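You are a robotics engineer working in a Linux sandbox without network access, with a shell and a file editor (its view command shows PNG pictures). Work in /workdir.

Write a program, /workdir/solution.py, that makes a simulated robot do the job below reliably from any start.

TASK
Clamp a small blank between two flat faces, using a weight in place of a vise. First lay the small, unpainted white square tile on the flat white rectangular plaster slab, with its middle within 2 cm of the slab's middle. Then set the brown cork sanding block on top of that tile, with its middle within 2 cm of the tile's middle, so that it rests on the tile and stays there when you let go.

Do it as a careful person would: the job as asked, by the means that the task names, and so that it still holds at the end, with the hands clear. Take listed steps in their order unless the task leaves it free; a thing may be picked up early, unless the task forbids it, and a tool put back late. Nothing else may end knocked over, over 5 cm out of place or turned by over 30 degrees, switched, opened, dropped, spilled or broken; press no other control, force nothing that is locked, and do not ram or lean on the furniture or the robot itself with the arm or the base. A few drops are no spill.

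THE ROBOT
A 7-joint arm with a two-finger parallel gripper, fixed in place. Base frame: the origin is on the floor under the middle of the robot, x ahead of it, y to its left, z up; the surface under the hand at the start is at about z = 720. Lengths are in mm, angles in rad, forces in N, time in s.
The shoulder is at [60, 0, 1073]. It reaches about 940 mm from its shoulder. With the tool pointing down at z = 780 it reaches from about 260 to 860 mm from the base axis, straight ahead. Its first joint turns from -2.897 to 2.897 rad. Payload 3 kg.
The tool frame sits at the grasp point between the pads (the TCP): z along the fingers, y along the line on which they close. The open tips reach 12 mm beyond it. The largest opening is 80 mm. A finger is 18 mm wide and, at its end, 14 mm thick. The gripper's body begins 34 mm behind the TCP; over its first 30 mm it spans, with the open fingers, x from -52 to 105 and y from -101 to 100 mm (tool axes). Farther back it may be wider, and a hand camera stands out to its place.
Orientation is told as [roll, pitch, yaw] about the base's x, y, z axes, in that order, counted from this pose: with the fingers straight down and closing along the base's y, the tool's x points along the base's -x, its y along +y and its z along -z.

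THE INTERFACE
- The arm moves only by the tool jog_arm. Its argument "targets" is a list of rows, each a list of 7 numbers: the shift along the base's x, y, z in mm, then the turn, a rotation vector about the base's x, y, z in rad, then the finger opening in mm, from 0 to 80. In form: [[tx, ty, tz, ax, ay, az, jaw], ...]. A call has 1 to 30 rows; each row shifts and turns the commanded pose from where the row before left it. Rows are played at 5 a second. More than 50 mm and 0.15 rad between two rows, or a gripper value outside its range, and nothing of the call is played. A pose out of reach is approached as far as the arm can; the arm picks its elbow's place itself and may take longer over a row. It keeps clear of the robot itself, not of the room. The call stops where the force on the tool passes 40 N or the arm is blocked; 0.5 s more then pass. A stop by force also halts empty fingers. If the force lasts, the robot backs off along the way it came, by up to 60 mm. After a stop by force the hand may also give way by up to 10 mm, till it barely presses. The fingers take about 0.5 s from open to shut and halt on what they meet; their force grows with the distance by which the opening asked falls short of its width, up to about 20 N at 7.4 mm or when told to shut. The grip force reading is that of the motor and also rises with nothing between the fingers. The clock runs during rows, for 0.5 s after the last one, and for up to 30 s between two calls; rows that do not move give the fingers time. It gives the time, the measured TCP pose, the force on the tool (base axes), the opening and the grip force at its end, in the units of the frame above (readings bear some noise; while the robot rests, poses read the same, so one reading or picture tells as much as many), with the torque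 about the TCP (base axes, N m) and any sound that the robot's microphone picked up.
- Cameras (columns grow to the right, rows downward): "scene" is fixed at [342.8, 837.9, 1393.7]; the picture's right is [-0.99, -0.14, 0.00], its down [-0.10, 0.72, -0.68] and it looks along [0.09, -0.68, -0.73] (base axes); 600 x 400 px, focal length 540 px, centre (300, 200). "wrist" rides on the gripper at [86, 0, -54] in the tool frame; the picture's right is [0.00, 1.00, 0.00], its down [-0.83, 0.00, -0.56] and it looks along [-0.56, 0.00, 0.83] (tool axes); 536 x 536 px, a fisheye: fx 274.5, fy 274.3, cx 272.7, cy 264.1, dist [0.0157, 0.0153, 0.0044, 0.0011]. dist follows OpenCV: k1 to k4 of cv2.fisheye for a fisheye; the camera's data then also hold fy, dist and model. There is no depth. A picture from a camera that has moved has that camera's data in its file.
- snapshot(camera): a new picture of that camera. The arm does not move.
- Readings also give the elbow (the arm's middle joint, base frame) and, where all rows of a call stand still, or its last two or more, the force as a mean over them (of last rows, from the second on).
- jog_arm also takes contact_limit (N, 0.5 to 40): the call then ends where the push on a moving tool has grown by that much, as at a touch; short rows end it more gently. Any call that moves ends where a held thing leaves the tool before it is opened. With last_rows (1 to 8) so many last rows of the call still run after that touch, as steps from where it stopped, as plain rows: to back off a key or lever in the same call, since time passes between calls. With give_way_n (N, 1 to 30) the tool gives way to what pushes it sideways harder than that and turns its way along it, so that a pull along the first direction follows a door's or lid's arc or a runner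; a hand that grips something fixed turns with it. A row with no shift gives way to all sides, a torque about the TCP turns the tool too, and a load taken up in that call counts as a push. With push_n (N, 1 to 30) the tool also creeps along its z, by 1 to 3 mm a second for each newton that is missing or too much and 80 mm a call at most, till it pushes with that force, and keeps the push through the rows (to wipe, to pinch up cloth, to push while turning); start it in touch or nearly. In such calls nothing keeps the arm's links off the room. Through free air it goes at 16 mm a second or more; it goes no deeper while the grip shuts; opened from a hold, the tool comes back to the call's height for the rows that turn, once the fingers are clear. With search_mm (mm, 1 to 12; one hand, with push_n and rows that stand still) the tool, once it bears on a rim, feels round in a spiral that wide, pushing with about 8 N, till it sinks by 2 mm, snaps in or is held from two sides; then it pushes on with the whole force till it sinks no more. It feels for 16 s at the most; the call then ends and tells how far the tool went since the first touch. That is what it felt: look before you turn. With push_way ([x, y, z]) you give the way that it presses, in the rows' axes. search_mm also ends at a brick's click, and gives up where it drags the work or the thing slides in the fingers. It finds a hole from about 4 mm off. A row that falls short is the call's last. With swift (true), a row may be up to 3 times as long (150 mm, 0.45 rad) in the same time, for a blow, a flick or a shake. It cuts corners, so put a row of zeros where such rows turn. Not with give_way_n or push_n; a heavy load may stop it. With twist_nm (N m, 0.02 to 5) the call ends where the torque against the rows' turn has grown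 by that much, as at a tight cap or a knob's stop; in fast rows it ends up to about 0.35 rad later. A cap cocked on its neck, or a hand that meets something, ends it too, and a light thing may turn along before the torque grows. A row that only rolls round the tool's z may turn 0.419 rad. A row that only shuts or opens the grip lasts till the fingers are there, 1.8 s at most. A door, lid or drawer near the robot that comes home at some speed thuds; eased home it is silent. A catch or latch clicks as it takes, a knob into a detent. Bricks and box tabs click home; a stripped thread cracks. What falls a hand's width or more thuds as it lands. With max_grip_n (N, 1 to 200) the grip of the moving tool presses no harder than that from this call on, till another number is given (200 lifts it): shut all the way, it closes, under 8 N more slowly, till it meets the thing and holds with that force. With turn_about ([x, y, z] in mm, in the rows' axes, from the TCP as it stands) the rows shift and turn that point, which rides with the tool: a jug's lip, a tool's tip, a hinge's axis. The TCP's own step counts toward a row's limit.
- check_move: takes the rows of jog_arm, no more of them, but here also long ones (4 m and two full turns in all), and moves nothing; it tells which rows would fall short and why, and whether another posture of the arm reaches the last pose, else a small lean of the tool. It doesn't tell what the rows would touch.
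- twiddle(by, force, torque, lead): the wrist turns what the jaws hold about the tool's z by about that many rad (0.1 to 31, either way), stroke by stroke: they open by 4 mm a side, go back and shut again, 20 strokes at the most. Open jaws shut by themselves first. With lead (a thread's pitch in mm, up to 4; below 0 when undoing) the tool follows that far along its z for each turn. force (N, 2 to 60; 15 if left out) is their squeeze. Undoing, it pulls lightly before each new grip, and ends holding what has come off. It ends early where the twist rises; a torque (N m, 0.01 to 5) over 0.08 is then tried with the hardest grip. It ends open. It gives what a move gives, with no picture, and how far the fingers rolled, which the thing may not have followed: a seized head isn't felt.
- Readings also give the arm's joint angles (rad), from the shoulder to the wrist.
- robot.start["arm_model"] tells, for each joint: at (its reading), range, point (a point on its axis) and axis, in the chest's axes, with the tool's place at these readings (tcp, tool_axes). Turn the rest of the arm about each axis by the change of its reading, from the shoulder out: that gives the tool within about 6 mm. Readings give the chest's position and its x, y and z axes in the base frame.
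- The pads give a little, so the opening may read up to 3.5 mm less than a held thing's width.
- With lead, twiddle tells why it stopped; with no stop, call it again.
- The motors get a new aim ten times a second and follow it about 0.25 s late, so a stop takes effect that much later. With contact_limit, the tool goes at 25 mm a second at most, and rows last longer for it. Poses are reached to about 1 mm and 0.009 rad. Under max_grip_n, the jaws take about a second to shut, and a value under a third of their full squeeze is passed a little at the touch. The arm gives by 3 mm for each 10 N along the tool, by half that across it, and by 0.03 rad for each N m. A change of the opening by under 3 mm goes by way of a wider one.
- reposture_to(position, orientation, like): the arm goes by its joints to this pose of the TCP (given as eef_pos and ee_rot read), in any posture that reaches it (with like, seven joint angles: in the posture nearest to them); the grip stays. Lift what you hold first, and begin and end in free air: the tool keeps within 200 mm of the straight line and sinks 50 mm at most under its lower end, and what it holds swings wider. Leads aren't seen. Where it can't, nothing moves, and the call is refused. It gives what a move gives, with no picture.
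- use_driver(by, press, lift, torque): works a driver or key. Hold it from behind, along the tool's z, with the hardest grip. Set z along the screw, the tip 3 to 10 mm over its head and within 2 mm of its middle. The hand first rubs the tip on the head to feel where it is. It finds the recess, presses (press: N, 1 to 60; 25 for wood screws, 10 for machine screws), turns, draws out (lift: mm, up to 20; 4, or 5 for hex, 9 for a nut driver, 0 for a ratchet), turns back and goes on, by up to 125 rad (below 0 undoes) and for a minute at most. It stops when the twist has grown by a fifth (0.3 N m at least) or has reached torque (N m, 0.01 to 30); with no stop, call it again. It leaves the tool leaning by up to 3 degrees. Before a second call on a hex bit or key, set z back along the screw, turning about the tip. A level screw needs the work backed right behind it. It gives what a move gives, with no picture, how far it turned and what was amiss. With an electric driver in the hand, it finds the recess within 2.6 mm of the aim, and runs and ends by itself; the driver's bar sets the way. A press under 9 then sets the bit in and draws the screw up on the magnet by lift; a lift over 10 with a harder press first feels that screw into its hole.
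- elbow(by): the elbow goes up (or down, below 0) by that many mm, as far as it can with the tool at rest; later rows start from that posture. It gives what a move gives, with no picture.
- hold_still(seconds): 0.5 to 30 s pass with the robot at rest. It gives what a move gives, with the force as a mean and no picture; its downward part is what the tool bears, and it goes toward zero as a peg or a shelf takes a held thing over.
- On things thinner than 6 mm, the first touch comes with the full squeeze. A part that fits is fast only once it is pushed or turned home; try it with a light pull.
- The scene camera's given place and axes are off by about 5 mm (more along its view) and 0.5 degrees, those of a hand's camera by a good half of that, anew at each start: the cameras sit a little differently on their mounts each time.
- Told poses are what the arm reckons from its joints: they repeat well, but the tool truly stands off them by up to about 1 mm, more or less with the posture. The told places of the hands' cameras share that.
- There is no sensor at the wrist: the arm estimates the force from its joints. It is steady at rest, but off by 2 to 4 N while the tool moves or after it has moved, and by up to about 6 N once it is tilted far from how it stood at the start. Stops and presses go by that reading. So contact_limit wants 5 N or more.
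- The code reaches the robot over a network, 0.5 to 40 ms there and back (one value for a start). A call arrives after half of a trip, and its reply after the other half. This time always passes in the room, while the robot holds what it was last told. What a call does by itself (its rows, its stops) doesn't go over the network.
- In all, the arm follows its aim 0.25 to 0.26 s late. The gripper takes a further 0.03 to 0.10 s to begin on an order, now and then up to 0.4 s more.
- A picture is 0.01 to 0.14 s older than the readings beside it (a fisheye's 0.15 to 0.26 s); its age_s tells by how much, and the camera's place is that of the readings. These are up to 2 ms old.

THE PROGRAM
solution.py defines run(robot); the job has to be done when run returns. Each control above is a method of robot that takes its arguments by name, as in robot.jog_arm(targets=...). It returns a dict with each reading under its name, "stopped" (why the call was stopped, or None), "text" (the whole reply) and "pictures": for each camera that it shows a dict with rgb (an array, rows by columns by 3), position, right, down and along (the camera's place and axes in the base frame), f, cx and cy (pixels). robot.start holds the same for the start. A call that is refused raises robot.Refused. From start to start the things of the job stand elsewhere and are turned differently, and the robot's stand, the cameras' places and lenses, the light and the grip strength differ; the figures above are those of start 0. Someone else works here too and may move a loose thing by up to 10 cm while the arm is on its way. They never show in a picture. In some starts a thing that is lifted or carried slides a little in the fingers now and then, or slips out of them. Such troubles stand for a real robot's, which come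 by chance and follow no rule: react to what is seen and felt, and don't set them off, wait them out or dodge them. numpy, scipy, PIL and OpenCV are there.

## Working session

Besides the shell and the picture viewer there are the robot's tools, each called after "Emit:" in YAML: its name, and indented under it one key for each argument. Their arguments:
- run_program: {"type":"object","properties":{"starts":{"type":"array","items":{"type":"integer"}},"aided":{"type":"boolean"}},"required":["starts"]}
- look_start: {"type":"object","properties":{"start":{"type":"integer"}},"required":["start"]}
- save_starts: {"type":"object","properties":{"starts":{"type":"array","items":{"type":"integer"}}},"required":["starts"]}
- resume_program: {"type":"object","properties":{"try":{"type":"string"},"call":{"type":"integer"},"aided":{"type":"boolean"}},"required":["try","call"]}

Start 0 reads:
t: 0.0
eef_pos: [492.2, 267.6, 929.6]
ee_rot: [0.0, 0.0, 0.0]
force: [0.0, 0.0, 0.0]
wrist_torque: [0.0, 0.0, 0.0]
width: 80.0
grasp_force: 0.1
joint angles: [0.548, 0.094, 0.007, 2.356, 0.0, 0.693, 0.555]
elbow: [155.0, 58.9, 1380.0]
chest position: [0.0, 0.0, 1073.0]
chest axes: [[1.0, -0.0002, 0.0], [0.0002, 1.0, 0.0], [0.0, 0.0, 1.0]]
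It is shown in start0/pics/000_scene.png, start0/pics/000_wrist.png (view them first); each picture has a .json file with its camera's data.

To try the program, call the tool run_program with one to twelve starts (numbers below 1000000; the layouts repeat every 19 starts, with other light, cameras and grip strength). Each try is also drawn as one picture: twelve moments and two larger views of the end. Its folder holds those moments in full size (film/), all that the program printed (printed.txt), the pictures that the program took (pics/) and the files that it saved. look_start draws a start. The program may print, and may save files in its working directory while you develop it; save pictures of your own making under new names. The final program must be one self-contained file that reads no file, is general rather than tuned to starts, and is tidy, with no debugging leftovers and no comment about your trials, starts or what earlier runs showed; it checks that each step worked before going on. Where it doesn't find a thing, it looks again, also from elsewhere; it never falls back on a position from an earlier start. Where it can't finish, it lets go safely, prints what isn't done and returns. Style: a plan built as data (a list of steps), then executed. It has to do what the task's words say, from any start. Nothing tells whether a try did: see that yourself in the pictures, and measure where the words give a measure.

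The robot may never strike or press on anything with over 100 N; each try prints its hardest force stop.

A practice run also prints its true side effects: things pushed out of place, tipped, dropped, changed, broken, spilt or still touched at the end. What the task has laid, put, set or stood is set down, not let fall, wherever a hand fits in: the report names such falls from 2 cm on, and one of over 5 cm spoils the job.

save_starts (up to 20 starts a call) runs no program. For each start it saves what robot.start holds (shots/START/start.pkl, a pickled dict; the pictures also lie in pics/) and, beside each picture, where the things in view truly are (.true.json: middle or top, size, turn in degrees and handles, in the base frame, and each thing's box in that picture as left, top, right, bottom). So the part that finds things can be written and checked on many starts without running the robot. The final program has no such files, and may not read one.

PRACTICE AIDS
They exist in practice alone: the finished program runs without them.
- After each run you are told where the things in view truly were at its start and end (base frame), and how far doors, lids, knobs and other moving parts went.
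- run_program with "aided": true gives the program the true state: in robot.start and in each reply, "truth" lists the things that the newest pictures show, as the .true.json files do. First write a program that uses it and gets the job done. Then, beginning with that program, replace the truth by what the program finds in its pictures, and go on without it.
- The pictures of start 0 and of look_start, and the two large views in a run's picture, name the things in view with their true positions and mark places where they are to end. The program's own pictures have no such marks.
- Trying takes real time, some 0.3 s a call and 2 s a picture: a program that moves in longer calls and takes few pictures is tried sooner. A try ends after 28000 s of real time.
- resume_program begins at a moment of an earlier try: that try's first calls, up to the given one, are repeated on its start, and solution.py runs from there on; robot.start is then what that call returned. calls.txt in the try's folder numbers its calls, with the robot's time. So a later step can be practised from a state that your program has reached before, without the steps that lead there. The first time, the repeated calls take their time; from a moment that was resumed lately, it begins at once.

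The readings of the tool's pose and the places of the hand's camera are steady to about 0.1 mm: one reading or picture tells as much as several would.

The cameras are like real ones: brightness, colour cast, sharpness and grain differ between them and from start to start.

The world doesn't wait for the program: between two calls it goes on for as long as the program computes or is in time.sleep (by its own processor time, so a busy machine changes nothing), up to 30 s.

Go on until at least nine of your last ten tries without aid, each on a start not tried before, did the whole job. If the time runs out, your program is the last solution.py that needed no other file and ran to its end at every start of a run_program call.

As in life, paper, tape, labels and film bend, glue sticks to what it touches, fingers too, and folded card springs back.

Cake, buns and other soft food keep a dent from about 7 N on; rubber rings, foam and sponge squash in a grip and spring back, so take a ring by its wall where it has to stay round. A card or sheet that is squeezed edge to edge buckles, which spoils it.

View /workdir/start0/pics/000_scene.png

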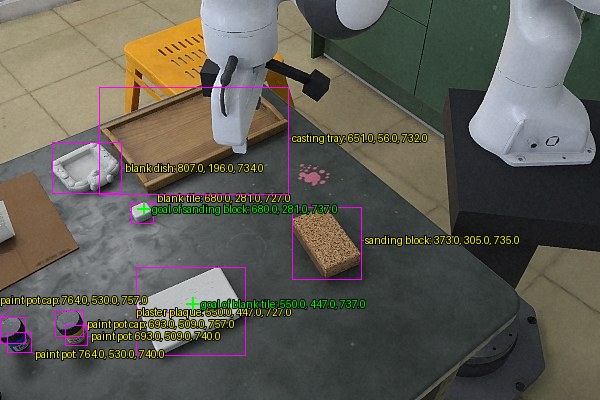

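View /workdir/start0/pics/000_wrist.png

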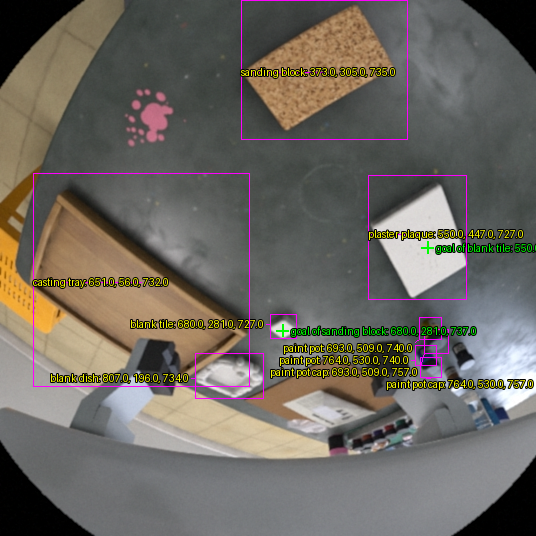

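```bash
cd /workdir; ls -laR . | head -50; cat start0/pics/*.json; nproc; python3 -V; python3 -c "import cv2, scipy, numpy; print(cv2.__version__, scipy.__version__, numpy.__version__)"
```

```text
.:
total 16
drwxr-xr-x  4 agent agent 4096 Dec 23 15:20 .
drwxr-xr-x 22 root  root  4096 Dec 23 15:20 ..
drwxr-xr-x  2 agent agent 4096 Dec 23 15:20 pics
drwxr-xr-x  3 agent agent 4096 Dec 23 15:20 start0

./pics:
total 8
drwxr-xr-x 2 agent agent 4096 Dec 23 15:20 .
drwxr-xr-x 4 agent agent 4096 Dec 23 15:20 ..

./start0:
total 12
drwxr-xr-x 3 agent agent 4096 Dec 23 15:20 .
drwxr-xr-x 4 agent agent 4096 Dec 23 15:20 ..
drwxr-xr-x 2 agent agent 4096 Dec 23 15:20 pics

./start0/pics:
total 784
drwxr-xr-x 2 agent agent   4096 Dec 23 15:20 .
drwxr-xr-x 3 agent agent   4096 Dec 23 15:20 ..
-rw-r--r-- 1 agent agent    196 Jan  1  1970 000_scene.json
-rw-r--r-- 1 agent agent 391325 Jan  1  1970 000_scene.png
-rw-r--r-- 1 agent agent    265 Jan  1  1970 000_wrist.json
-rw-r--r-- 1 agent agent 389411 Jan  1  1970 000_wrist.png
{"position": [342.8, 837.9, 1393.7], "right": [-0.9905, -0.1378, 0.0], "down": [-0.1005, 0.7219, -0.6847], "along": [0.0944, -0.6782, -0.7288], "f": 540.0, "cx": 300.0, "cy": 200.0, "age_s": 0.02}{"position": [407.1, 268.1, 983.6], "right": [-0.002, 1.0, 0.0013], "down": [0.8273, 0.001, 0.5617], "along": [0.5617, 0.0022, -0.8273], "f": 274.5, "cx": 272.7, "cy": 264.1, "fy": 274.3, "dist": [0.0157, 0.0153, 0.0044, 0.0011], "model": "fisheye", "age_s": 0.253}2
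Python 3.13.15
4.12.0 1.16.1 2.3.5
```

Emit:
save_starts:
  starts: [0,1,2,3,4,5,6,7,8,9,10,11,12,13,14,15,16,17,18]

```text
shots/0: start.pkl, pics/000_scene.true.json, pics/000_wrist.true.json
shots/1: start.pkl, pics/000_scene.true.json, pics/000_wrist.true.json
shots/2: start.pkl, pics/000_scene.true.json, pics/000_wrist.true.json
shots/3: start.pkl, pics/000_scene.true.json, pics/000_wrist.true.json
shots/4: start.pkl, pics/000_scene.true.json, pics/000_wrist.true.json
shots/5: start.pkl, pics/000_scene.true.json, pics/000_wrist.true.json
shots/6: start.pkl, pics/000_scene.true.json, pics/000_wrist.true.json
shots/7: start.pkl, pics/000_scene.true.json, pics/000_wrist.true.json
shots/8: start.pkl, pics/000_scene.true.json, pics/000_wrist.true.json
shots/9: start.pkl, pics/000_scene.true.json, pics/000_wrist.true.json
shots/10: start.pkl, pics/000_scene.true.json, pics/000_wrist.true.json
shots/11: start.pkl, pics/000_scene.true.json, pics/000_wrist.true.json
shots/12: start.pkl, pics/000_scene.true.json, pics/000_wrist.true.json
shots/13: start.pkl, pics/000_scene.true.json, pics/000_wrist.true.json
shots/14: start.pkl, pics/000_scene.true.json, pics/000_wrist.true.json
shots/15: start.pkl, pics/000_scene.true.json, pics/000_wrist.true.json
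shots/16: start.pkl, pics/000_scene.true.json, pics/000_wrist.true.json
shots/17: start.pkl, pics/000_scene.true.json, pics/000_wrist.true.json
shots/18: start.pkl, pics/000_scene.true.json, pics/000_wrist.true.json
```

```bash
cd /workdir; ls -R shots/0; cat shots/0/pics/000_scene.true.json; echo; cat shots/0/pics/000_wrist.true.json; python3 -c "
import pickle
d=pickle.load(open('shots/0/start.pkl','rb'))
for k,v in d.items():
    if k=='pictures':
        for c,p in v.items(): print(c,{a:(b if a!='rgb' else b.shape) for a,b in p.items()})
    else: print(k,repr(v))
"
```

```text
shots/0:
pics
start.pkl

shots/0/pics:
000_scene.json
000_scene.png
000_scene.true.json
000_wrist.json
000_wrist.png
000_wrist.true.json
{"time_s": 0.0, "things": [{"name": "blank tile", "centre": [680.0, 281.0, 727.0], "size": [29.0, 28.0, 14.0], "yaw": -138.0, "tilt": 0, "foot_top_z": [720.0, 734.0], "box": [131, 202, 153, 223]}, {"name": "plaster plaque", "centre": [550.0, 447.0, 727.0], "size": [130.0, 90.0, 14.0], "yaw": 38.0, "tilt": 0, "foot_top_z": [720.0, 734.0], "box": [136, 267, 245, 355]}, {"name": "sanding block", "centre": [373.0, 305.0, 735.0], "size": [110.0, 62.0, 30.0], "yaw": 125.0, "tilt": 0, "foot_top_z": [720.0, 750.0], "box": [292, 207, 361, 279]}, {"name": "casting tray", "centre": [651.0, 56.0, 732.0], "size": [300.0, 200.0, 25.0], "yaw": 45.0, "tilt": 0, "foot_top_z": [720.0, 745.0], "handles": [[548.0, -46.0, 742.0], [753.0, 159.0, 742.0]], "box": [99, 87, 288, 194]}, {"name": "paint pot cap", "centre": [693.0, 509.0, 757.0], "size": [31.0, 31.0, 14.0], "yaw": 45.0, "tilt": 0, "foot_top_z": [750.0, 765.0], "box": [55, 310, 83, 336]}, {"name": "paint pot", "centre": [693.0, 509.0, 740.0], "size": [25.0, 25.0, 41.0], "yaw": 45.0, "tilt": 0, "foot_top_z": [720.0, 761.0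], "box": [65, 325, 87, 345]}, {"name": "blank dish", "centre": [807.0, 196.0, 734.0], "size": [97.0, 114.0, 28.0], "yaw": 51.0, "tilt": 0, "foot_top_z": [720.0, 747.0], "box": [52, 142, 121, 193]}, {"name": "paint pot cap", "centre": [764.0, 530.0, 757.0], "size": [31.0, 31.0, 14.0], "yaw": 75.0, "tilt": 0, "foot_top_z": [750.0, 765.0], "box": [0, 317, 25, 343]}, {"name": "paint pot", "centre": [764.0, 530.0, 740.0], "size": [25.0, 25.0, 41.0], "yaw": 75.0, "tilt": 0, "foot_top_z": [720.0, 761.0], "box": [7, 332, 31, 352]}]}
{"time_s": 0.0, "things": [{"name": "blank tile", "centre": [680.0, 281.0, 727.0], "size": [29.0, 28.0, 14.0], "yaw": -138.0, "tilt": 0, "foot_top_z": [720.0, 734.0], "box": [270, 314, 296, 338]}, {"name": "plaster plaque", "centre": [550.0, 447.0, 727.0], "size": [130.0, 90.0, 14.0], "yaw": 38.0, "tilt": 0, "foot_top_z": [720.0, 734.0], "box": [368, 175, 466, 299]}, {"name": "sanding block", "centre": [373.0, 305.0, 735.0], "size": [110.0, 62.0, 30.0], "yaw": 125.0, "tilt": 0, "foot_top_z": [720.0, 750.0], "box": [241, 0, 407, 139]}, {"name": "casting tray", "centre": [651.0, 56.0, 732.0], "size": [300.0, 200.0, 25.0], "yaw": 45.0, "tilt": 0, "foot_top_z": [720.0, 745.0], "handles": [[548.0, -46.0, 742.0], [753.0, 159.0, 742.0]], "box": [33, 173, 249, 386]}, {"name": "paint pot cap", "centre": [693.0, 509.0, 757.0], "size": [31.0, 31.0, 14.0], "yaw": 45.0, "tilt": 0, "foot_top_z": [750.0, 765.0], "box": [424, 329, 448, 353]}, {"name": "paint pot", "centre": [693.0, 509.0, 740.0], "size": [25.0, 25.0, 41.0], "yaw": 45.0, "tilt": 0, "foot_top_z": [720.0, 761.0], "box": [419, 317, 441, 339]}, {"name": "blank dish", "centre": [807.0, 196.0, 734.0], "size": [97.0, 114.0, 28.0], "yaw": 51.0, "tilt": 0, "foot_top_z": [720.0, 747.0], "box": [195, 353, 263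, 398]}, {"name": "paint pot cap", "centre": [764.0, 530.0, 757.0], "size": [31.0, 31.0, 14.0], "yaw": 75.0, "tilt": 0, "foot_top_z": [750.0, 765.0], "box": [420, 357, 441, 377]}, {"name": "paint pot", "centre": [764.0, 530.0, 740.0], "size": [25.0, 25.0, 41.0], "yaw": 75.0, "tilt": 0, "foot_top_z": [720.0, 761.0], "box": [415, 345, 436, 365]}]}stopped None
text 't: 0.0\neef_pos: [492.2, 267.6, 929.6]\nee_rot: [0.0, 0.0, 0.0]\nforce: [0.0, 0.0, 0.0]\nwrist_torque: [0.0, 0.0, 0.0]\nwidth: 80.0\ngrasp_force: 0.1\njoint angles: [0.548, 0.094, 0.007, 2.356, 0.0, 0.693, 0.555]\nelbow: [155.0, 58.9, 1380.0]\nchest position: [0.0, 0.0, 1073.0]\nchest axes: [[1.0, -0.0002, 0.0], [0.0002, 1.0, 0.0], [0.0, 0.0, 1.0]]'
t 0.0
eef_pos [492.2, 267.6, 929.6]
ee_rot [0.0, 0.0, 0.0]
force [0.0, 0.0, 0.0]
wrist_torque [0.0, 0.0, 0.0]
width 80.0
grasp_force 0.1
joint angles [0.548, 0.094, 0.007, 2.356, 0.0, 0.693, 0.555]
elbow [155.0, 58.9, 1380.0]
chest position [0.0, 0.0, 1073.0]
chest axes [[1.0, -0.0002, 0.0], [0.0002, 1.0, 0.0], [0.0, 0.0, 1.0]]
scene {'position': array([ 342.8,  837.9, 1393.7]), 'right': array([-0.9905, -0.1378,  0.    ]), 'down': array([-0.1005,  0.7219, -0.6847]), 'along': array([ 0.0944, -0.6782, -0.7288]), 'f': 540.0, 'cx': 300.0, 'cy': 200.0, 'age_s': 0.02, 'rgb': (400, 600, 3)}
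wrist {'position': array([407.1, 268.1, 983.6]), 'right': array([-0.002 ,  1.    ,  0.0013]), 'down': array([0.8273, 0.001 , 0.5617]), 'along': array([ 0.5617,  0.0022, -0.8273]), 'f': 274.5, 'cx': 272.7, 'cy': 264.1, 'fy': 274.3, 'dist': array([0.0157, 0.0153, 0.0044, 0.0011]), 'model': 'fisheye', 'age_s': 0.253, 'rgb': (536, 536, 3)}
arm_model {'at': [0.54803, 0.09442, 0.00663, 2.3555, -0.0007, 0.69237, 0.55449], 'range': [[-2.86234, 2.86234], [-1.72788, 1.72788], [-2.86234, 2.86234], [0.10472, 3.03687], [-2.86234, 2.86234], [-0.57596, 3.12414], [-3.64774, 2.07694]], 'point': [[60.0, 0.0, 0.0], [60.0, 0.0, 0.0], [85.4, 15.5, 314.6], [155.2, 58.8, 306.8], [417.4, 221.4, 63.7], [417.4, 221.4, 63.7], [492.1, 267.8, -43.3]], 'axis': [[0.0, 0.0, 1.0], [-0.521, 0.8535, 0.0], [0.0804, 0.0491, 0.9955], [-0.5267, 0.8501, 0.0006], [0.542, 0.3364, -0.7701], [-0.5272, 0.8497, 0.0001], [-0.0006, -0.0002, -1.0]], 'slides': [False, False, False, False, False, False, False], 'tcp': [492.1, 267.7, -143.3], 'tool_axes': [[-1.0, -0.0008, 0.0006], [-0.0008, 1.0, -0.0002], [-0.0006, -0.0002, -1.0]]}
```

```bash
cd /workdir; mkdir -p dev; cat > dev/mont.py <<'E'
import pickle,numpy as np,cv2
for cam in ['scene','wrist']:
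    ims=[]
    for s in range(19):
        d=pickle.load(open(f'shots/{s}/start.pkl','rb'))
        im=np.ascontiguousarray(d['pictures'][cam]['rgb'][:,:,::-1]).copy()
        cv2.putText(im,str(s),(5,25),0,0.9,(0,255,255),2)
        ims.append(im)
    ims+= [ims[0]*0]*5
    n=9 if cam=='scene' else 6
    for k in range(0,19,n):
        g=(ims+[ims[0]*0]*9)[k:k+n]
        cv2.imwrite(f'dev/m_{cam}_{k}.png',np.vstack([np.hstack(g[i:i+3]) for i in range(0,n,3)]))
E
python3 dev/mont.py; ls dev
```

```text
m_scene_0.png
m_scene_18.png
m_scene_9.png
m_wrist_0.png
m_wrist_12.png
m_wrist_18.png
m_wrist_6.png
mont.py
```

View /workdir/dev/m_scene_0.png

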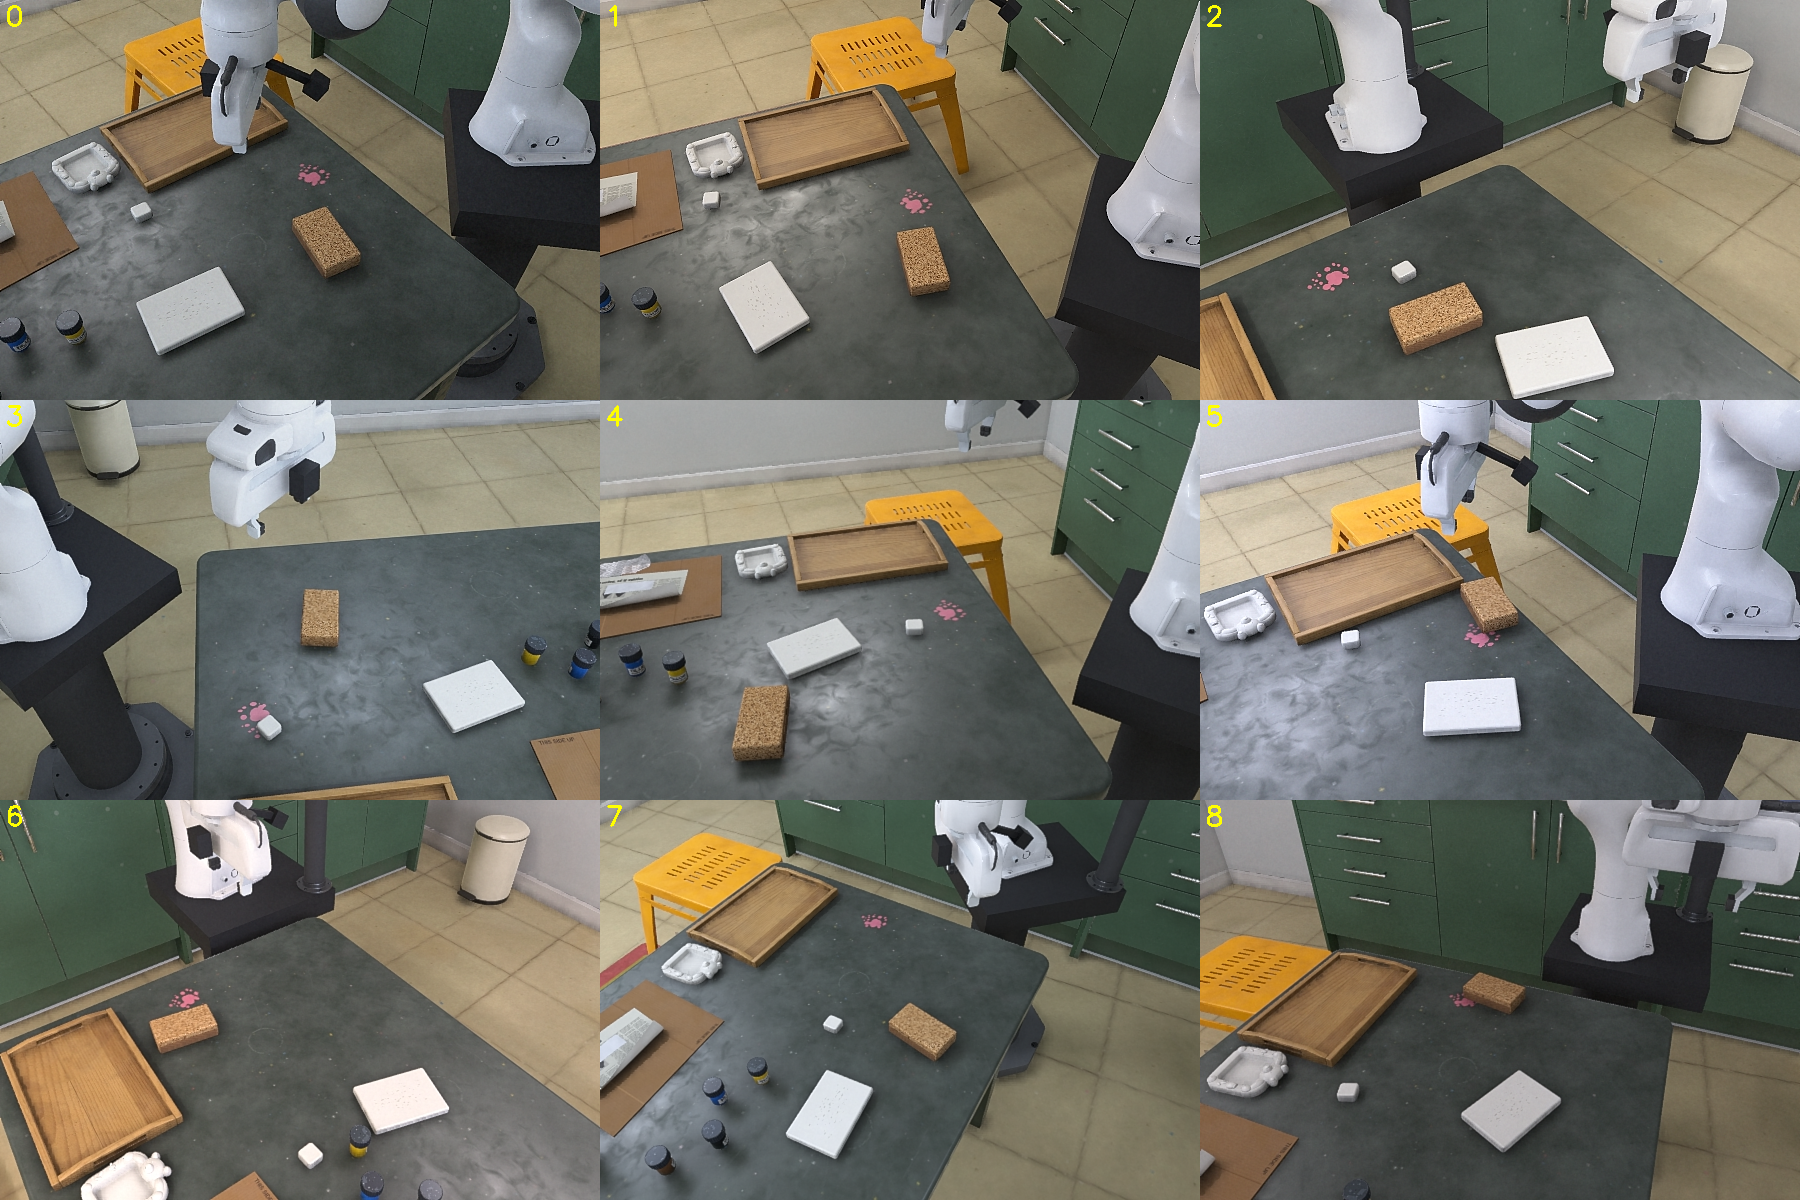

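View /workdir/dev/m_scene_9.png

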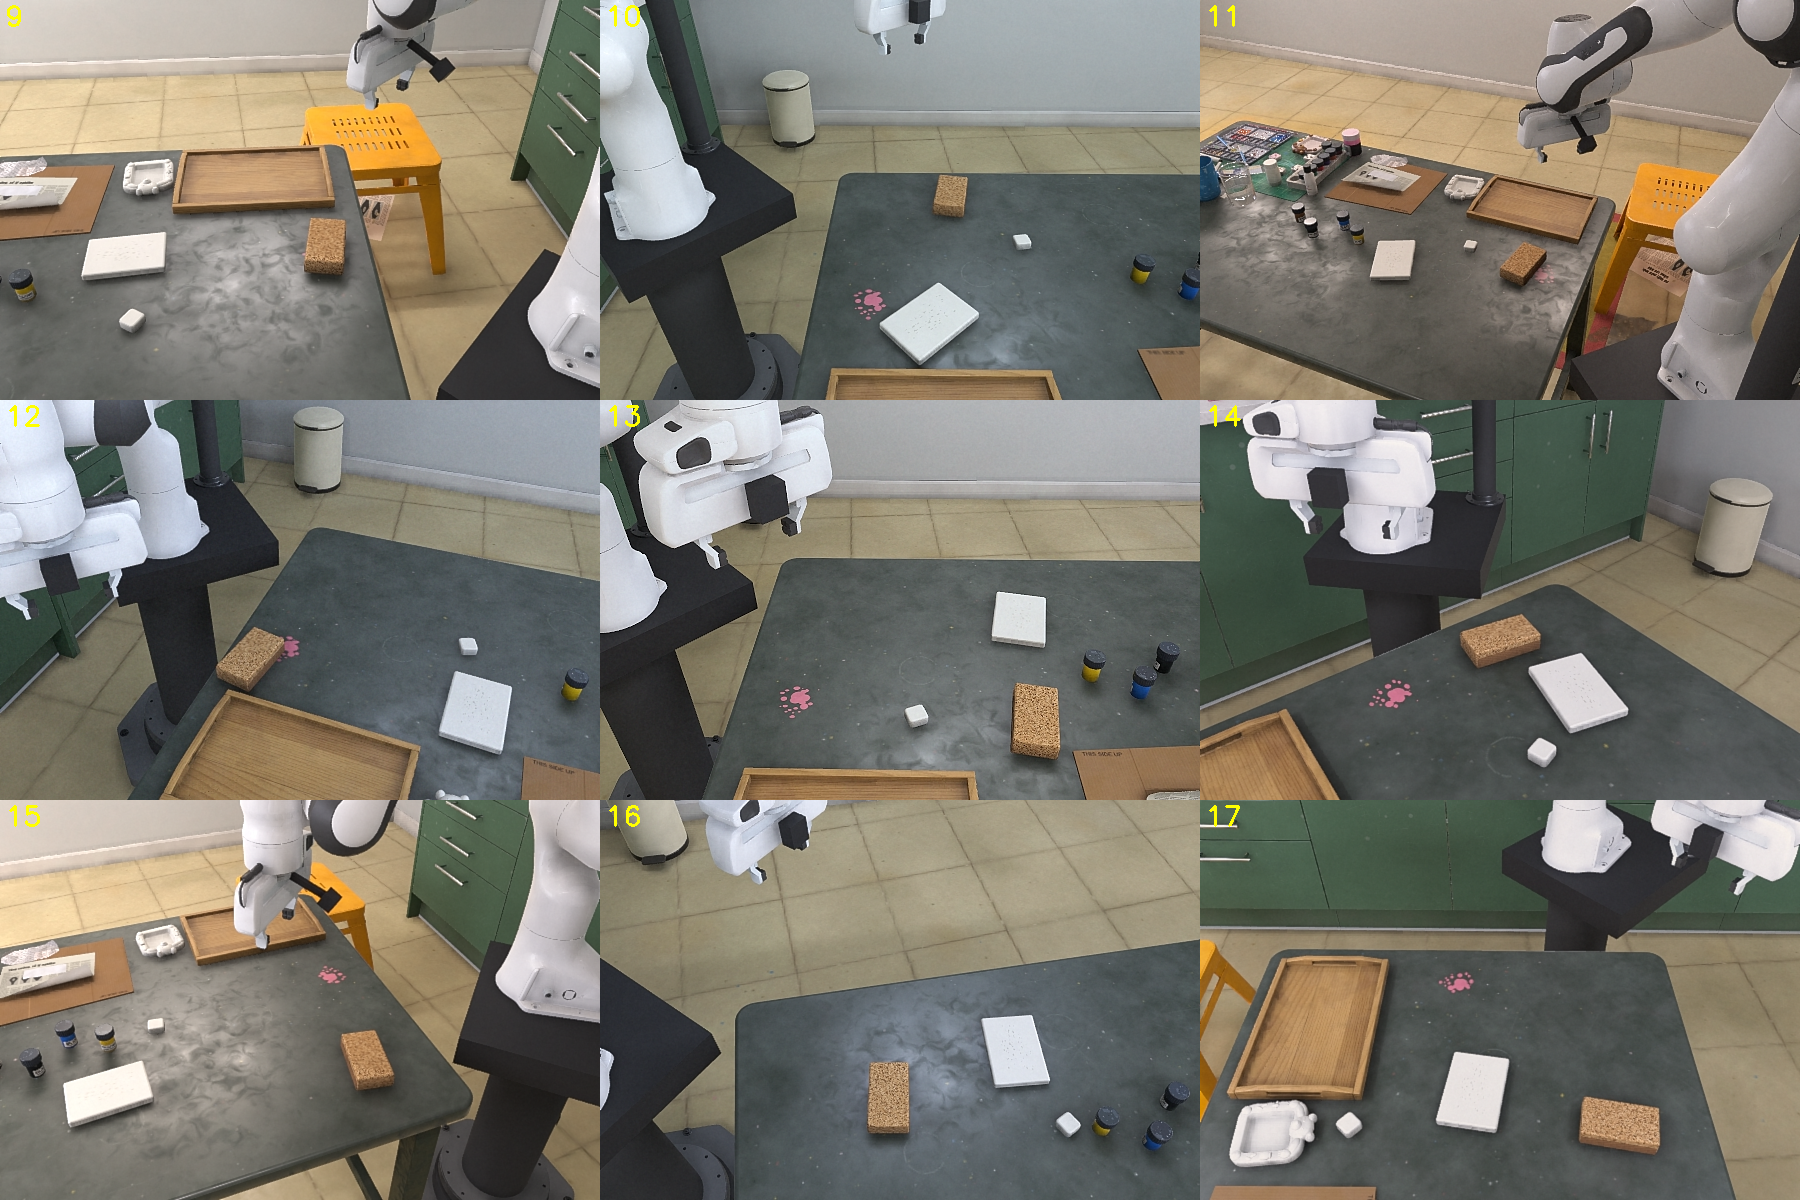

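View /workdir/dev/m_wrist_0.png

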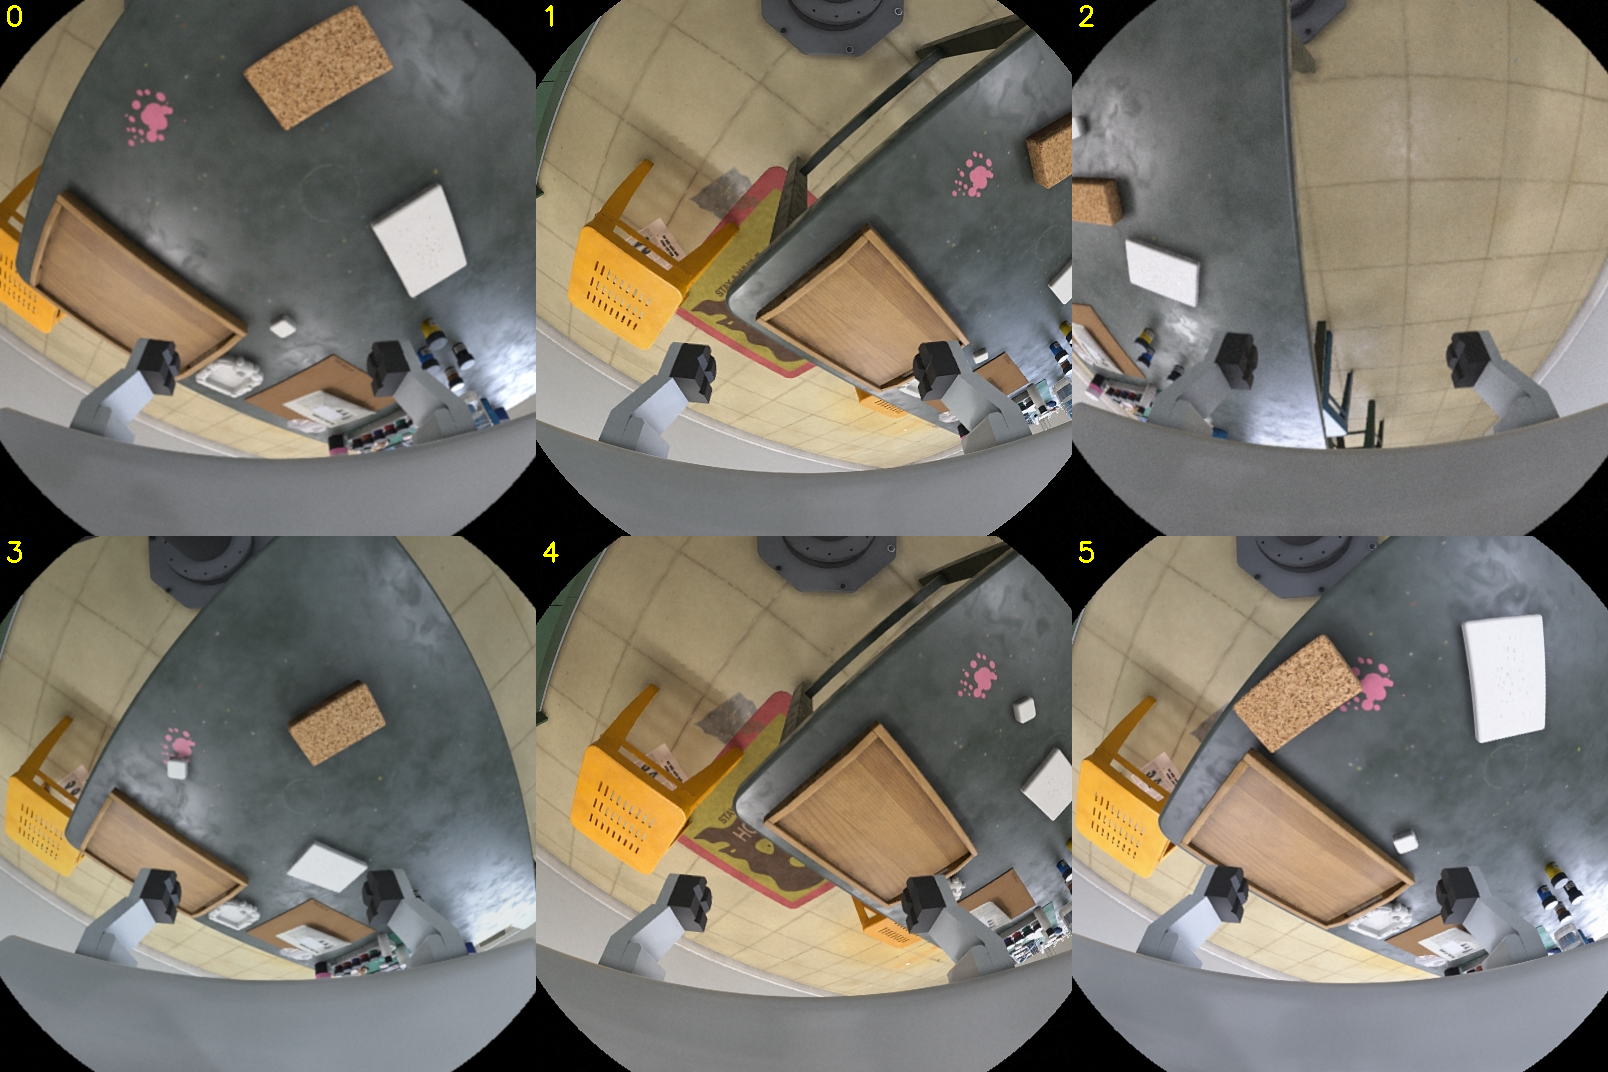

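```bash
cd /workdir; python3 -c "
import pickle,json
for s in range(19):
    d=pickle.load(open(f'shots/{s}/start.pkl','rb'))
    T={}
    for c in ['scene','wrist']:
        for t in json.load(open(f'shots/{s}/pics/000_{c}.true.json'))['things']:
            T.setdefault((t['name'],tuple(t['centre'])),[t,''])[1]+=c[0]
    print(s,d['eef_pos'],d['ee_rot'],d['pictures']['scene']['position'],d['pictures']['scene']['f'])
    for (n,c),(t,w) in T.items():
        if 'cap' not in n: print('    ',n,c,t['size'],t['yaw'],t['tilt'],t['foot_top_z'],w)
"
```

```text
0 [492.2, 267.6, 929.6] [0.0, 0.0, 0.0] [ 342.8  837.9 1393.7] 540.0
     blank tile (680.0, 281.0, 727.0) [29.0, 28.0, 14.0] -138.0 0 [720.0, 734.0] sw
     plaster plaque (550.0, 447.0, 727.0) [130.0, 90.0, 14.0] 38.0 0 [720.0, 734.0] sw
     sanding block (373.0, 305.0, 735.0) [110.0, 62.0, 30.0] 125.0 0 [720.0, 750.0] sw
     casting tray (651.0, 56.0, 732.0) [300.0, 200.0, 25.0] 45.0 0 [720.0, 745.0] sw
     paint pot (693.0, 509.0, 740.0) [25.0, 25.0, 41.0] 45.0 0 [720.0, 761.0] sw
     blank dish (807.0, 196.0, 734.0) [97.0, 114.0, 28.0] 51.0 0 [720.0, 747.0] sw
     paint pot (764.0, 530.0, 740.0) [25.0, 25.0, 41.0] 75.0 0 [720.0, 761.0] sw
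1 [462.7, -79.0, 948.0] [0.0, 0.0, 0.0] [ 225.6  708.  1435. ] 526.7
     blank tile (781.0, 255.0, 727.0) [29.0, 28.0, 14.0] -59.0 0 [720.0, 734.0] sw
     plaster plaque (577.0, 400.0, 727.0) [130.0, 90.0, 14.0] -31.0 0 [720.0, 734.0] sw
     sanding block (385.0, 233.0, 735.0) [110.0, 62.0, 30.0] 125.0 0 [720.0, 750.0] sw
     casting tray (686.0, 21.0, 732.0) [300.0, 200.0, 25.0] 45.0 0 [720.0, 745.0] sw
2 [514.0, 222.8, 967.5] [0.0, 0.0, 0.0] [ 945.1 -370.8 1310.9] 549.5
     blank tile (404.0, -148.0, 727.0) [29.0, 28.0, 14.0] -87.0 0 [720.0, 734.0] sw
     plaster plaque (645.0, -67.0, 727.0) [130.0, 90.0, 14.0] -112.0 0 [720.0, 734.0] sw
     sanding block (510.0, -157.0, 735.0) [110.0, 62.0, 30.0] 80.0 0 [720.0, 750.0] sw
3 [426.5, 208.9, 1005.4] [-0.002, -0.002, 0.003] [ 809.3 -240.3 1445. ] 549.5
     blank tile (511.0, 71.0, 727.0) [29.0, 28.0, 14.0] 170.0 0 [720.0, 734.0] sw
     plaster plaque (723.0, 311.0, 727.0) [130.0, 90.0, 14.0] 60.0 0 [720.0, 734.0] sw
     sanding block (443.0, 289.0, 735.0) [110.0, 62.0, 30.0] 125.0 0 [720.0, 750.0] sw
4 [469.6, -57.1, 968.8] [0.0, 0.0, 0.0] [ 101.7  855.1 1298.8] 538.3
     blank tile (439.0, 224.0, 727.0) [29.0, 28.0, 14.0] 33.0 0 [720.0, 734.0] sw
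     plaster plaque (555.0, 351.0, 727.0) [130.0, 90.0, 14.0] -118.0 0 [720.0, 734.0] sw
     sanding block (514.0, 518.0, 735.0) [110.0, 62.0, 30.0] 125.0 0 [720.0, 750.0] sw
     casting tray (651.0, 56.0, 732.0) [300.0, 200.0, 25.0] 45.0 0 [720.0, 745.0] sw
5 [445.9, 123.4, 935.8] [0.0, 0.0, 0.0] [ 248.   779.8 1303.9] 544.8
     blank tile (608.0, 206.0, 727.0) [29.0, 28.0, 14.0] 117.0 0 [720.0, 734.0] sw
     plaster plaque (388.0, 295.0, 727.0) [130.0, 90.0, 14.0] -163.0 0 [720.0, 734.0] sw
     sanding block (415.0, 78.0, 735.0) [110.0, 62.0, 30.0] 125.0 0 [720.0, 750.0] sw
     casting tray (651.0, 56.0, 732.0) [300.0, 200.0, 25.0] 45.0 0 [720.0, 745.0] sw
     blank dish (807.0, 196.0, 734.0) [97.0, 114.0, 28.0] 51.0 0 [720.0, 747.0] sw
6 [209.1, 429.4, 1011.6] [-0.002, 0.0, 0.002] [ 540.4 1078.7 1412.1] 511.2
     blank tile (296.0, 768.0, 727.0) [29.0, 28.0, 14.0] 95.0 0 [720.0, 734.0] sw
     plaster plaque (117.0, 773.0, 727.0) [130.0, 90.0, 14.0] -17.0 0 [720.0, 734.0] sw
     sanding block (331.0, 428.0, 735.0) [110.0, 62.0, 30.0] 170.0 0 [720.0, 750.0] sw
     casting tray (520.0, 450.0, 732.0) [300.0, 200.0, 25.0] 90.0 0 [720.0, 745.0] sw
7 [302.0, 369.8, 959.1] [-0.002, 0.0, 0.0] [ 574.1  988.7 1419.7] 467.8
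     blank tile (555.0, 428.0, 727.0) [29.0, 28.0, 14.0] 137.0 0 [720.0, 734.0] sw
     plaster plaque (588.0, 605.0, 727.0) [130.0, 90.0, 14.0] -129.0 0 [720.0, 734.0] sw
     sanding block (401.0, 491.0, 735.0) [110.0, 62.0, 30.0] 125.0 0 [720.0, 750.0] sw
8 [403.2, 131.7, 1028.7] [0.0, 0.0, 0.0] [1055.5  101.4 1303. ] 483.4
     blank tile (642.0, -308.0, 727.0) [29.0, 28.0, 14.0] 110.0 0 [720.0, 734.0] sw
     plaster plaque (582.0, -56.0, 727.0) [130.0, 90.0, 14.0] -24.0 0 [720.0, 734.0] sw
     sanding block (319.0, -186.0, 735.0) [110.0, 62.0, 30.0] 80.0 0 [720.0, 750.0] sw
9 [474.3, -103.2, 934.7] [0.0, 0.0, 0.0] [  24.   645.4 1340.7] 549.5
     blank tile (559.0, 400.0, 727.0) [29.0, 28.0, 14.0] -77.0 0 [720.0, 734.0] sw
     plaster plaque (685.0, 323.0, 727.0) [130.0, 90.0, 14.0] 50.0 0 [720.0, 734.0] sw
     sanding block (445.0, 93.0, 735.0) [110.0, 62.0, 30.0] 125.0 0 [720.0, 750.0] sw
     casting tray (686.0, 21.0, 732.0) [300.0, 200.0, 25.0] 45.0 0 [720.0, 745.0] sw
10 [256.2, 443.1, 1025.6] [0.0, 0.0, 0.002] [ 874.2 -169.3 1279.3] 457.5
     blank tile (574.0, 441.0, 727.0) [29.0, 28.0, 14.0] -127.0 0 [720.0, 734.0] sw
     plaster plaque (578.0, 184.0, 727.0) [130.0, 90.0, 14.0] -93.0 0 [720.0, 734.0] sw
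     sanding block (390.0, 454.0, 735.0) [110.0, 62.0, 30.0] 125.0 0 [720.0, 750.0] sw
11 [478.3, 82.1, 990.3] [0.0, 0.0, -0.002] [-399.7  609.9 1567.2] 549.5
     blank tile (564.0, 266.0, 727.0) [29.0, 28.0, 14.0] 142.0 0 [720.0, 734.0] sw
     plaster plaque (588.0, 449.0, 727.0) [130.0, 90.0, 14.0] 159.0 0 [720.0, 734.0] sw
     sanding block (450.0, 180.0, 735.0) [110.0, 62.0, 30.0] 125.0 0 [720.0, 750.0] sw
     casting tray (651.0, 56.0, 732.0) [300.0, 200.0, 25.0] 45.0 0 [720.0, 745.0] sw
     blank dish (807.0, 196.0, 734.0) [97.0, 114.0, 28.0] 51.0 0 [720.0, 747.0] sw
12 [479.9, -188.5, 957.1] [0.0, 0.0, 0.0] [1070.9 -147.7 1375.1] 549.5
     blank tile (579.0, 391.0, 727.0) [29.0, 28.0, 14.0] 155.0 0 [720.0, 734.0] sw
     plaster plaque (697.0, 316.0, 727.0) [130.0, 90.0, 14.0] 133.0 0 [720.0, 734.0] sw
     sanding block (459.0, 43.0, 735.0) [110.0, 62.0, 30.0] 125.0 0 [720.0, 750.0] sw
     casting tray (686.0, 21.0, 732.0) [300.0, 200.0, 25.0] 45.0 0 [720.0, 745.0] sw
13 [479.1, 75.9, 1032.1] [0.0, 0.001, -0.002] [ 961.  -164.9 1342.3] 549.5
     blank tile (598.0, 215.0, 727.0) [29.0, 28.0, 14.0] -113.0 0 [720.0, 734.0] sw
     plaster plaque (569.0, 505.0, 727.0) [130.0, 90.0, 14.0] -56.0 0 [720.0, 734.0] sw
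     sanding block (725.0, 327.0, 735.0) [110.0, 62.0, 30.0] 125.0 0 [720.0, 750.0] sw
     casting tray (686.0, 21.0, 732.0) [300.0, 200.0, 25.0] 45.0 0 [720.0, 745.0] sw
14 [470.6, 119.9, 976.2] [-0.002, 0.0, 0.002] [1023.4  373.4 1271.4] 549.5
     blank tile (560.0, 362.0, 727.0) [29.0, 28.0, 14.0] -28.0 0 [720.0, 734.0] sw
     plaster plaque (442.0, 401.0, 727.0) [130.0, 90.0, 14.0] 30.0 0 [720.0, 734.0] sw
     sanding block (354.0, 281.0, 735.0) [110.0, 62.0, 30.0] 125.0 0 [720.0, 750.0] sw
     casting tray (721.0, 56.0, 732.0) [300.0, 200.0, 25.0] 45.0 0 [720.0, 745.0] sw
15 [482.3, 283.7, 931.3] [0.0, 0.0, -0.002] [ 136.4  955.3 1392.4] 527.9
     blank tile (681.0, 398.0, 727.0) [29.0, 28.0, 14.0] 37.0 0 [720.0, 734.0] sw
     plaster plaque (655.0, 561.0, 727.0) [130.0, 90.0, 14.0] 48.0 0 [720.0, 734.0] sw
     sanding block (296.0, 326.0, 735.0) [110.0, 62.0, 30.0] 125.0 0 [720.0, 750.0] sw
     paint pot (728.0, 474.0, 740.0) [25.0, 25.0, 41.0] 45.0 0 [720.0, 761.0] sw
     casting tray (686.0, 21.0, 732.0) [300.0, 200.0, 25.0] 45.0 0 [720.0, 745.0] sw
     paint pot (799.0, 495.0, 740.0) [25.0, 25.0, 41.0] 75.0 0 [720.0, 761.0] sw
     blank dish (843.0, 160.0, 734.0) [97.0, 114.0, 28.0] 51.0 0 [720.0, 747.0] sw
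16 [185.4, 424.1, 980.0] [0.0, 0.0, 0.0] [ 715.2  -16.2 1510. ] 549.5
     blank tile (721.0, 412.0, 727.0) [29.0, 28.0, 14.0] -20.0 0 [720.0, 734.0] sw
     plaster plaque (591.0, 484.0, 727.0) [130.0, 90.0, 14.0] 130.0 0 [720.0, 734.0] sw
     sanding block (473.0, 292.0, 735.0) [110.0, 62.0, 30.0] 125.0 0 [720.0, 750.0] sw
17 [272.0, 402.0, 986.0] [0.002, 0.0, 0.002] [ 972.1  674.3 1435.3] 549.5
     blank tile (832.0, 225.0, 727.0) [29.0, 28.0, 14.0] 93.0 0 [720.0, 734.0] sw
     plaster plaque (661.0, 308.0, 727.0) [130.0, 90.0, 14.0] -144.0 0 [720.0, 734.0] sw
     sanding block (555.0, 503.0, 735.0) [110.0, 62.0, 30.0] 125.0 0 [720.0, 750.0] sw
18 [274.5, 408.3, 1035.0] [0.0, 0.0, 0.0] [ 572.7  820.4 1411.7] 463.7
     blank tile (730.0, 254.0, 727.0) [29.0, 28.0, 14.0] 105.0 0 [720.0, 734.0] sw
     plaster plaque (495.0, 447.0, 727.0) [130.0, 90.0, 14.0] 173.0 0 [720.0, 734.0] sw
     sanding block (637.0, 221.0, 735.0) [110.0, 62.0, 30.0] 125.0 0 [720.0, 750.0] sw
```

```bash
cd /workdir; cat > solution.py <<'E'
import numpy as np, pickle
from scipy.spatial.transform import Rotation as Rot
def run(robot):
    S={'r':robot.start}
    log=[]
    T={t['name']:t for t in robot.start['truth']}
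    def go(p,yaw,jaw,pitch=0,**kw):
        r=S['r']; p0=np.array(r['eef_pos']); R0=Rot.from_euler('xyz',r['ee_rot'])
        R1=Rot.from_euler('z',yaw)*Rot.from_euler('y',pitch)
        d=np.array(p)-p0; w=(R1*R0.inv()).as_rotvec()
        n=int(max(1,np.ceil(np.linalg.norm(d)/30),np.ceil(np.linalg.norm(w)/0.12)))
        rows=[[*map(float,d/n),*map(float,w/n),jaw]]*n
        r=robot.jog_arm(targets=rows,**kw); S['r']=r
        print('GO',np.round(p,1),round(yaw,3),jaw,kw,list(r.keys()),list(r.get('pictures',{}).keys())); print(r['text']); 
        return r
    def snap(c):
        r=robot.snapshot(camera=c); log.append(r); return r
    def wrap(a,m): return (a+m/2)%m-m/2
    t=T['blank tile']; s=T['plaster plaque']; b=T['sanding block']
    c=robot.check_move(targets=[[0,0,-100,0,0,0,80],[500,0,0,0,0,0,80]]); print(c)
    c=robot.check_move(targets=[[0,0,-10,0,0,0,80]]); print(c)
    az=np.arctan2(t['centre'][1],t['centre'][0]-60)
    yt=az+wrap(np.radians(t['yaw'])-az,np.pi/2)
    x,y=t['centre'][:2]
    go([x,y,850],yt,80); r=snap('wrist'); print(r.keys(), r['text'])
    go([x,y,780],yt,46); snap('wrist'); snap('scene')
    go([x,y,736],yt,46,contact_limit=8); snap('wrist'); snap('scene')
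    go([x,y,736],yt,0); snap('wrist')
    go([x,y,780],yt,0); snap('wrist')
    ys=az+wrap(np.radians(s['yaw'])-az,np.pi)
    x,y=s['centre'][:2]
    go([x,y,800],ys,0); snap('wrist')
    go([x,y,760],ys,0); snap('wrist')
    go([x,y,744],ys,0,contact_limit=5); snap('wrist')
    go(S['r']['eef_pos'],ys,46); snap('wrist')
    go([x,y,800],ys,80); snap('wrist');snap('scene')
    go([x+60*np.cos(ys),y+60*np.sin(ys),830],ys,80); snap('wrist')
    yb=az+wrap(np.radians(b['yaw'])-az,np.pi)
    x,y=b['centre'][:2]
    go([x,y,830],yb,80); snap('wrist')
    go([x,y,780],yb,80); snap('wrist')
    go([x,y,738],yb,80,contact_limit=8); snap('wrist');snap('scene')
    go([x,y,738],yb,0); snap('wrist')
    go([x,y,800],yb,0); snap('wrist')
    x,y=s['centre'][:2]
    go([x+70*np.cos(ys),y+70*np.sin(ys),810],ys,0); snap('wrist');snap('scene')
    go([x,y,780],ys,0); snap('wrist')
    go([x,y,760],ys,0,contact_limit=5); snap('wrist')
    go(S['r']['eef_pos'],ys,80); snap('wrist')
    go([x,y,850],ys,80); snap('wrist');snap('scene')
    pickle.dump(log,open('log.pkl','wb'))
E
```

```text
(no output)
```

Emit:
run_program:
  starts: [0]
  aided: true

```text
start 0: the program ran to its end; ended at 34 s after 50 calls; force stops 0; side effects: none; picture: runs/002_start0/film.png
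truly, at the start (base frame, mm): blank tile middle [680.0, 281.0, 727.0], turned -138.0 degrees; plaster plaque middle [550.0, 447.0, 727.0], turned 38.0 degrees; sanding block middle [373.0, 305.0, 735.0], turned 125.0 degrees; casting tray middle [651.0, 56.0, 732.0], turned 45.0 degrees; paint pot cap middle [693.0, 509.0, 757.0], turned 45.0 degrees; paint pot middle [693.0, 509.0, 740.0], turned 45.0 degrees; blank dish middle [807.0, 196.0, 734.0], turned 51.0 degrees; paint pot cap middle [764.0, 530.0, 757.0], turned 75.0 degrees; paint pot middle [764.0, 530.0, 740.0], turned 75.0 degrees
truly, at the end (base frame, mm): plaster plaque middle [550.0, 447.0, 727.0], turned 38.0 degrees; sanding block middle [550.0, 448.0, 763.0], turned -142.0 degrees; paint pot cap middle [693.0, 509.0, 757.0], turned 45.0 degrees; paint pot middle [693.0, 509.0, 740.0], turned 45.0 degrees; paint pot cap middle [764.0, 530.0, 757.0], turned 75.0 degrees; paint pot middle [764.0, 530.0, 740.0], turned 75.0 degrees; paint pot cap middle [764.0, 608.0, 757.0], turned 105.0 degrees; paint pot middle [764.0, 608.0, 740.0], turned 105.0 degrees; paint pot cap middle [842.0, 629.0, 757.0], turned 135.0 degrees; paint pot middle [842.0, 629.0, 740.0], turned 135.0 degrees; blank dish middle [807.0, 196.0, 734.0], turned 51.0 degrees; flattened carton middle [917.0, 382.0, 722.0], turned 45.0 degrees; casting tray middle [651.0, 56.0, 732.0], turned 45.0 degrees; newspaper middle [954.0, 394.0, 726.0], its own corners [[921.0, 286.0, 724.0], [1066.0, 408.0, 722.0], [985.0, 503.0, 729.0], [868.0, 358.0, 756.0]], 94% lying open; glue bottle middle [955.0, 585.0, 761.0], turned -165.0 degrees; tissue middle [967.0, 386.0, 725.0], its own corners [[946.0, 346.0, 725.0], [1010.0, 402.0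, 724.0], [989.0, 426.0, 725.0], [925.0, 370.0, 725.0]], 100% lying open
, -1.5]
wrist_torque: [-0.31, 0.24, -0.12]
width: 61.8
grasp_force: 20.5
joint angles: [0.616, 0.77, 0.133, 1.73, -0.15, 0.653, 0.162]
elbow: [280.8, 170.2, 1242.9]
joints allow a turn about the tool's z of: [2.443, -4.189]
chest position: [0.0, 0.0, 1073.0]
chest axes: [[1.0, 0.0, 0.0], [0.0, 1.0, 0.0], [0.0, 0.0, 1.0]]
GO [550. 447. 760.] 0.663 0 {'contact_limit': 5} ['stopped', 'text', 't', 'eef_pos', 'ee_rot', 'force', 'wrist_torque', 'width', 'grasp_force', 'joint angles', 'elbow', "joints allow a turn about the tool's z of", 'chest position', 'chest axes', 'stopped in row 1', 'truth', 'pictures'] []
t: 31.5
eef_pos: [550.2, 447.0, 766.6]
ee_rot: [0.002, 0.0, 0.669]
force: [-0.9, 1.3, 2.3]
wrist_torque: [-0.21, -0.21, -0.14]
width: 61.8
grasp_force: 20.0
joint angles: [0.618, 0.799, 0.129, 1.717, -0.154, 0.634, 0.164]
elbow: [284.9, 172.8, 1235.2]
joints allow a turn about the tool's z of: [2.443, -4.189]
chest position: [0.0, 0.0, 1073.0]
chest axes: [[1.0, 0.0, 0.0], [0.0, 1.0, 0.0], [0.0, 0.0, 1.0]]
stopped in row 1: the force on the tool changed by as much as was asked; the commanded pose now lies on the row's line, as far along as the tool got
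GO [550.2 447.  766.6] 0.663 80 {} ['stopped', 'text', 't', 'eef_pos', 'ee_rot', 'force', 'wrist_torque', 'width', 'grasp_force', 'joint angles', 'elbow', "joints allow a turn about the tool's z of", 'chest position', 'chest axes', 'truth', 'pictures'] []
t: 32.3
eef_pos: [550.0, 447.2, 766.6]
ee_rot: [-0.005, 0.005, 0.66]
force: [-1.4, 0.7, 1.1]
wrist_torque: [-0.09, -0.15, -0.08]
width: 79.7
grasp_force: 0.0
joint angles: [0.627, 0.801, 0.122, 1.714, -0.157, 0.642, 0.178]
elbow: [283.9, 175.0, 1234.2]
joints allow a turn about the tool's z of: [2.443, -4.189]
chest position: [0.0, 0.0, 1073.0]
chest axes: [[1.0, 0.0, 0.0], [0.0, 1.0, 0.0], [0.0, 0.0, 1.0]]
GO [550. 447. 850.] 0.663 80 {} ['stopped', 'text', 't', 'eef_pos', 'ee_rot', 'force', 'wrist_torque', 'width', 'grasp_force', 'joint angles', 'elbow', "joints allow a turn about the tool's z of", 'chest position', 'chest axes', 'truth', 'pictures'] []
t: 33.6
eef_pos: [549.9, 446.5, 849.9]
ee_rot: [-0.002, -0.005, 0.66]
force: [0.1, 2.3, -0.4]
wrist_torque: [-0.2, 0.1, -0.18]
width: 79.7
grasp_force: 0.0
joint angles: [0.606, 0.63, 0.148, 1.766, -0.133, 0.749, 0.162]
elbow: [261.1, 153.0, 1279.8]
joints allow a turn about the tool's z of: [2.443, -4.189]
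chest position: [0.0, 0.0, 1073.0]
chest axes: [[1.0, 0.0, 0.0], [0.0, 1.0, 0.0], [0.0, 0.0, 1.0]]
```

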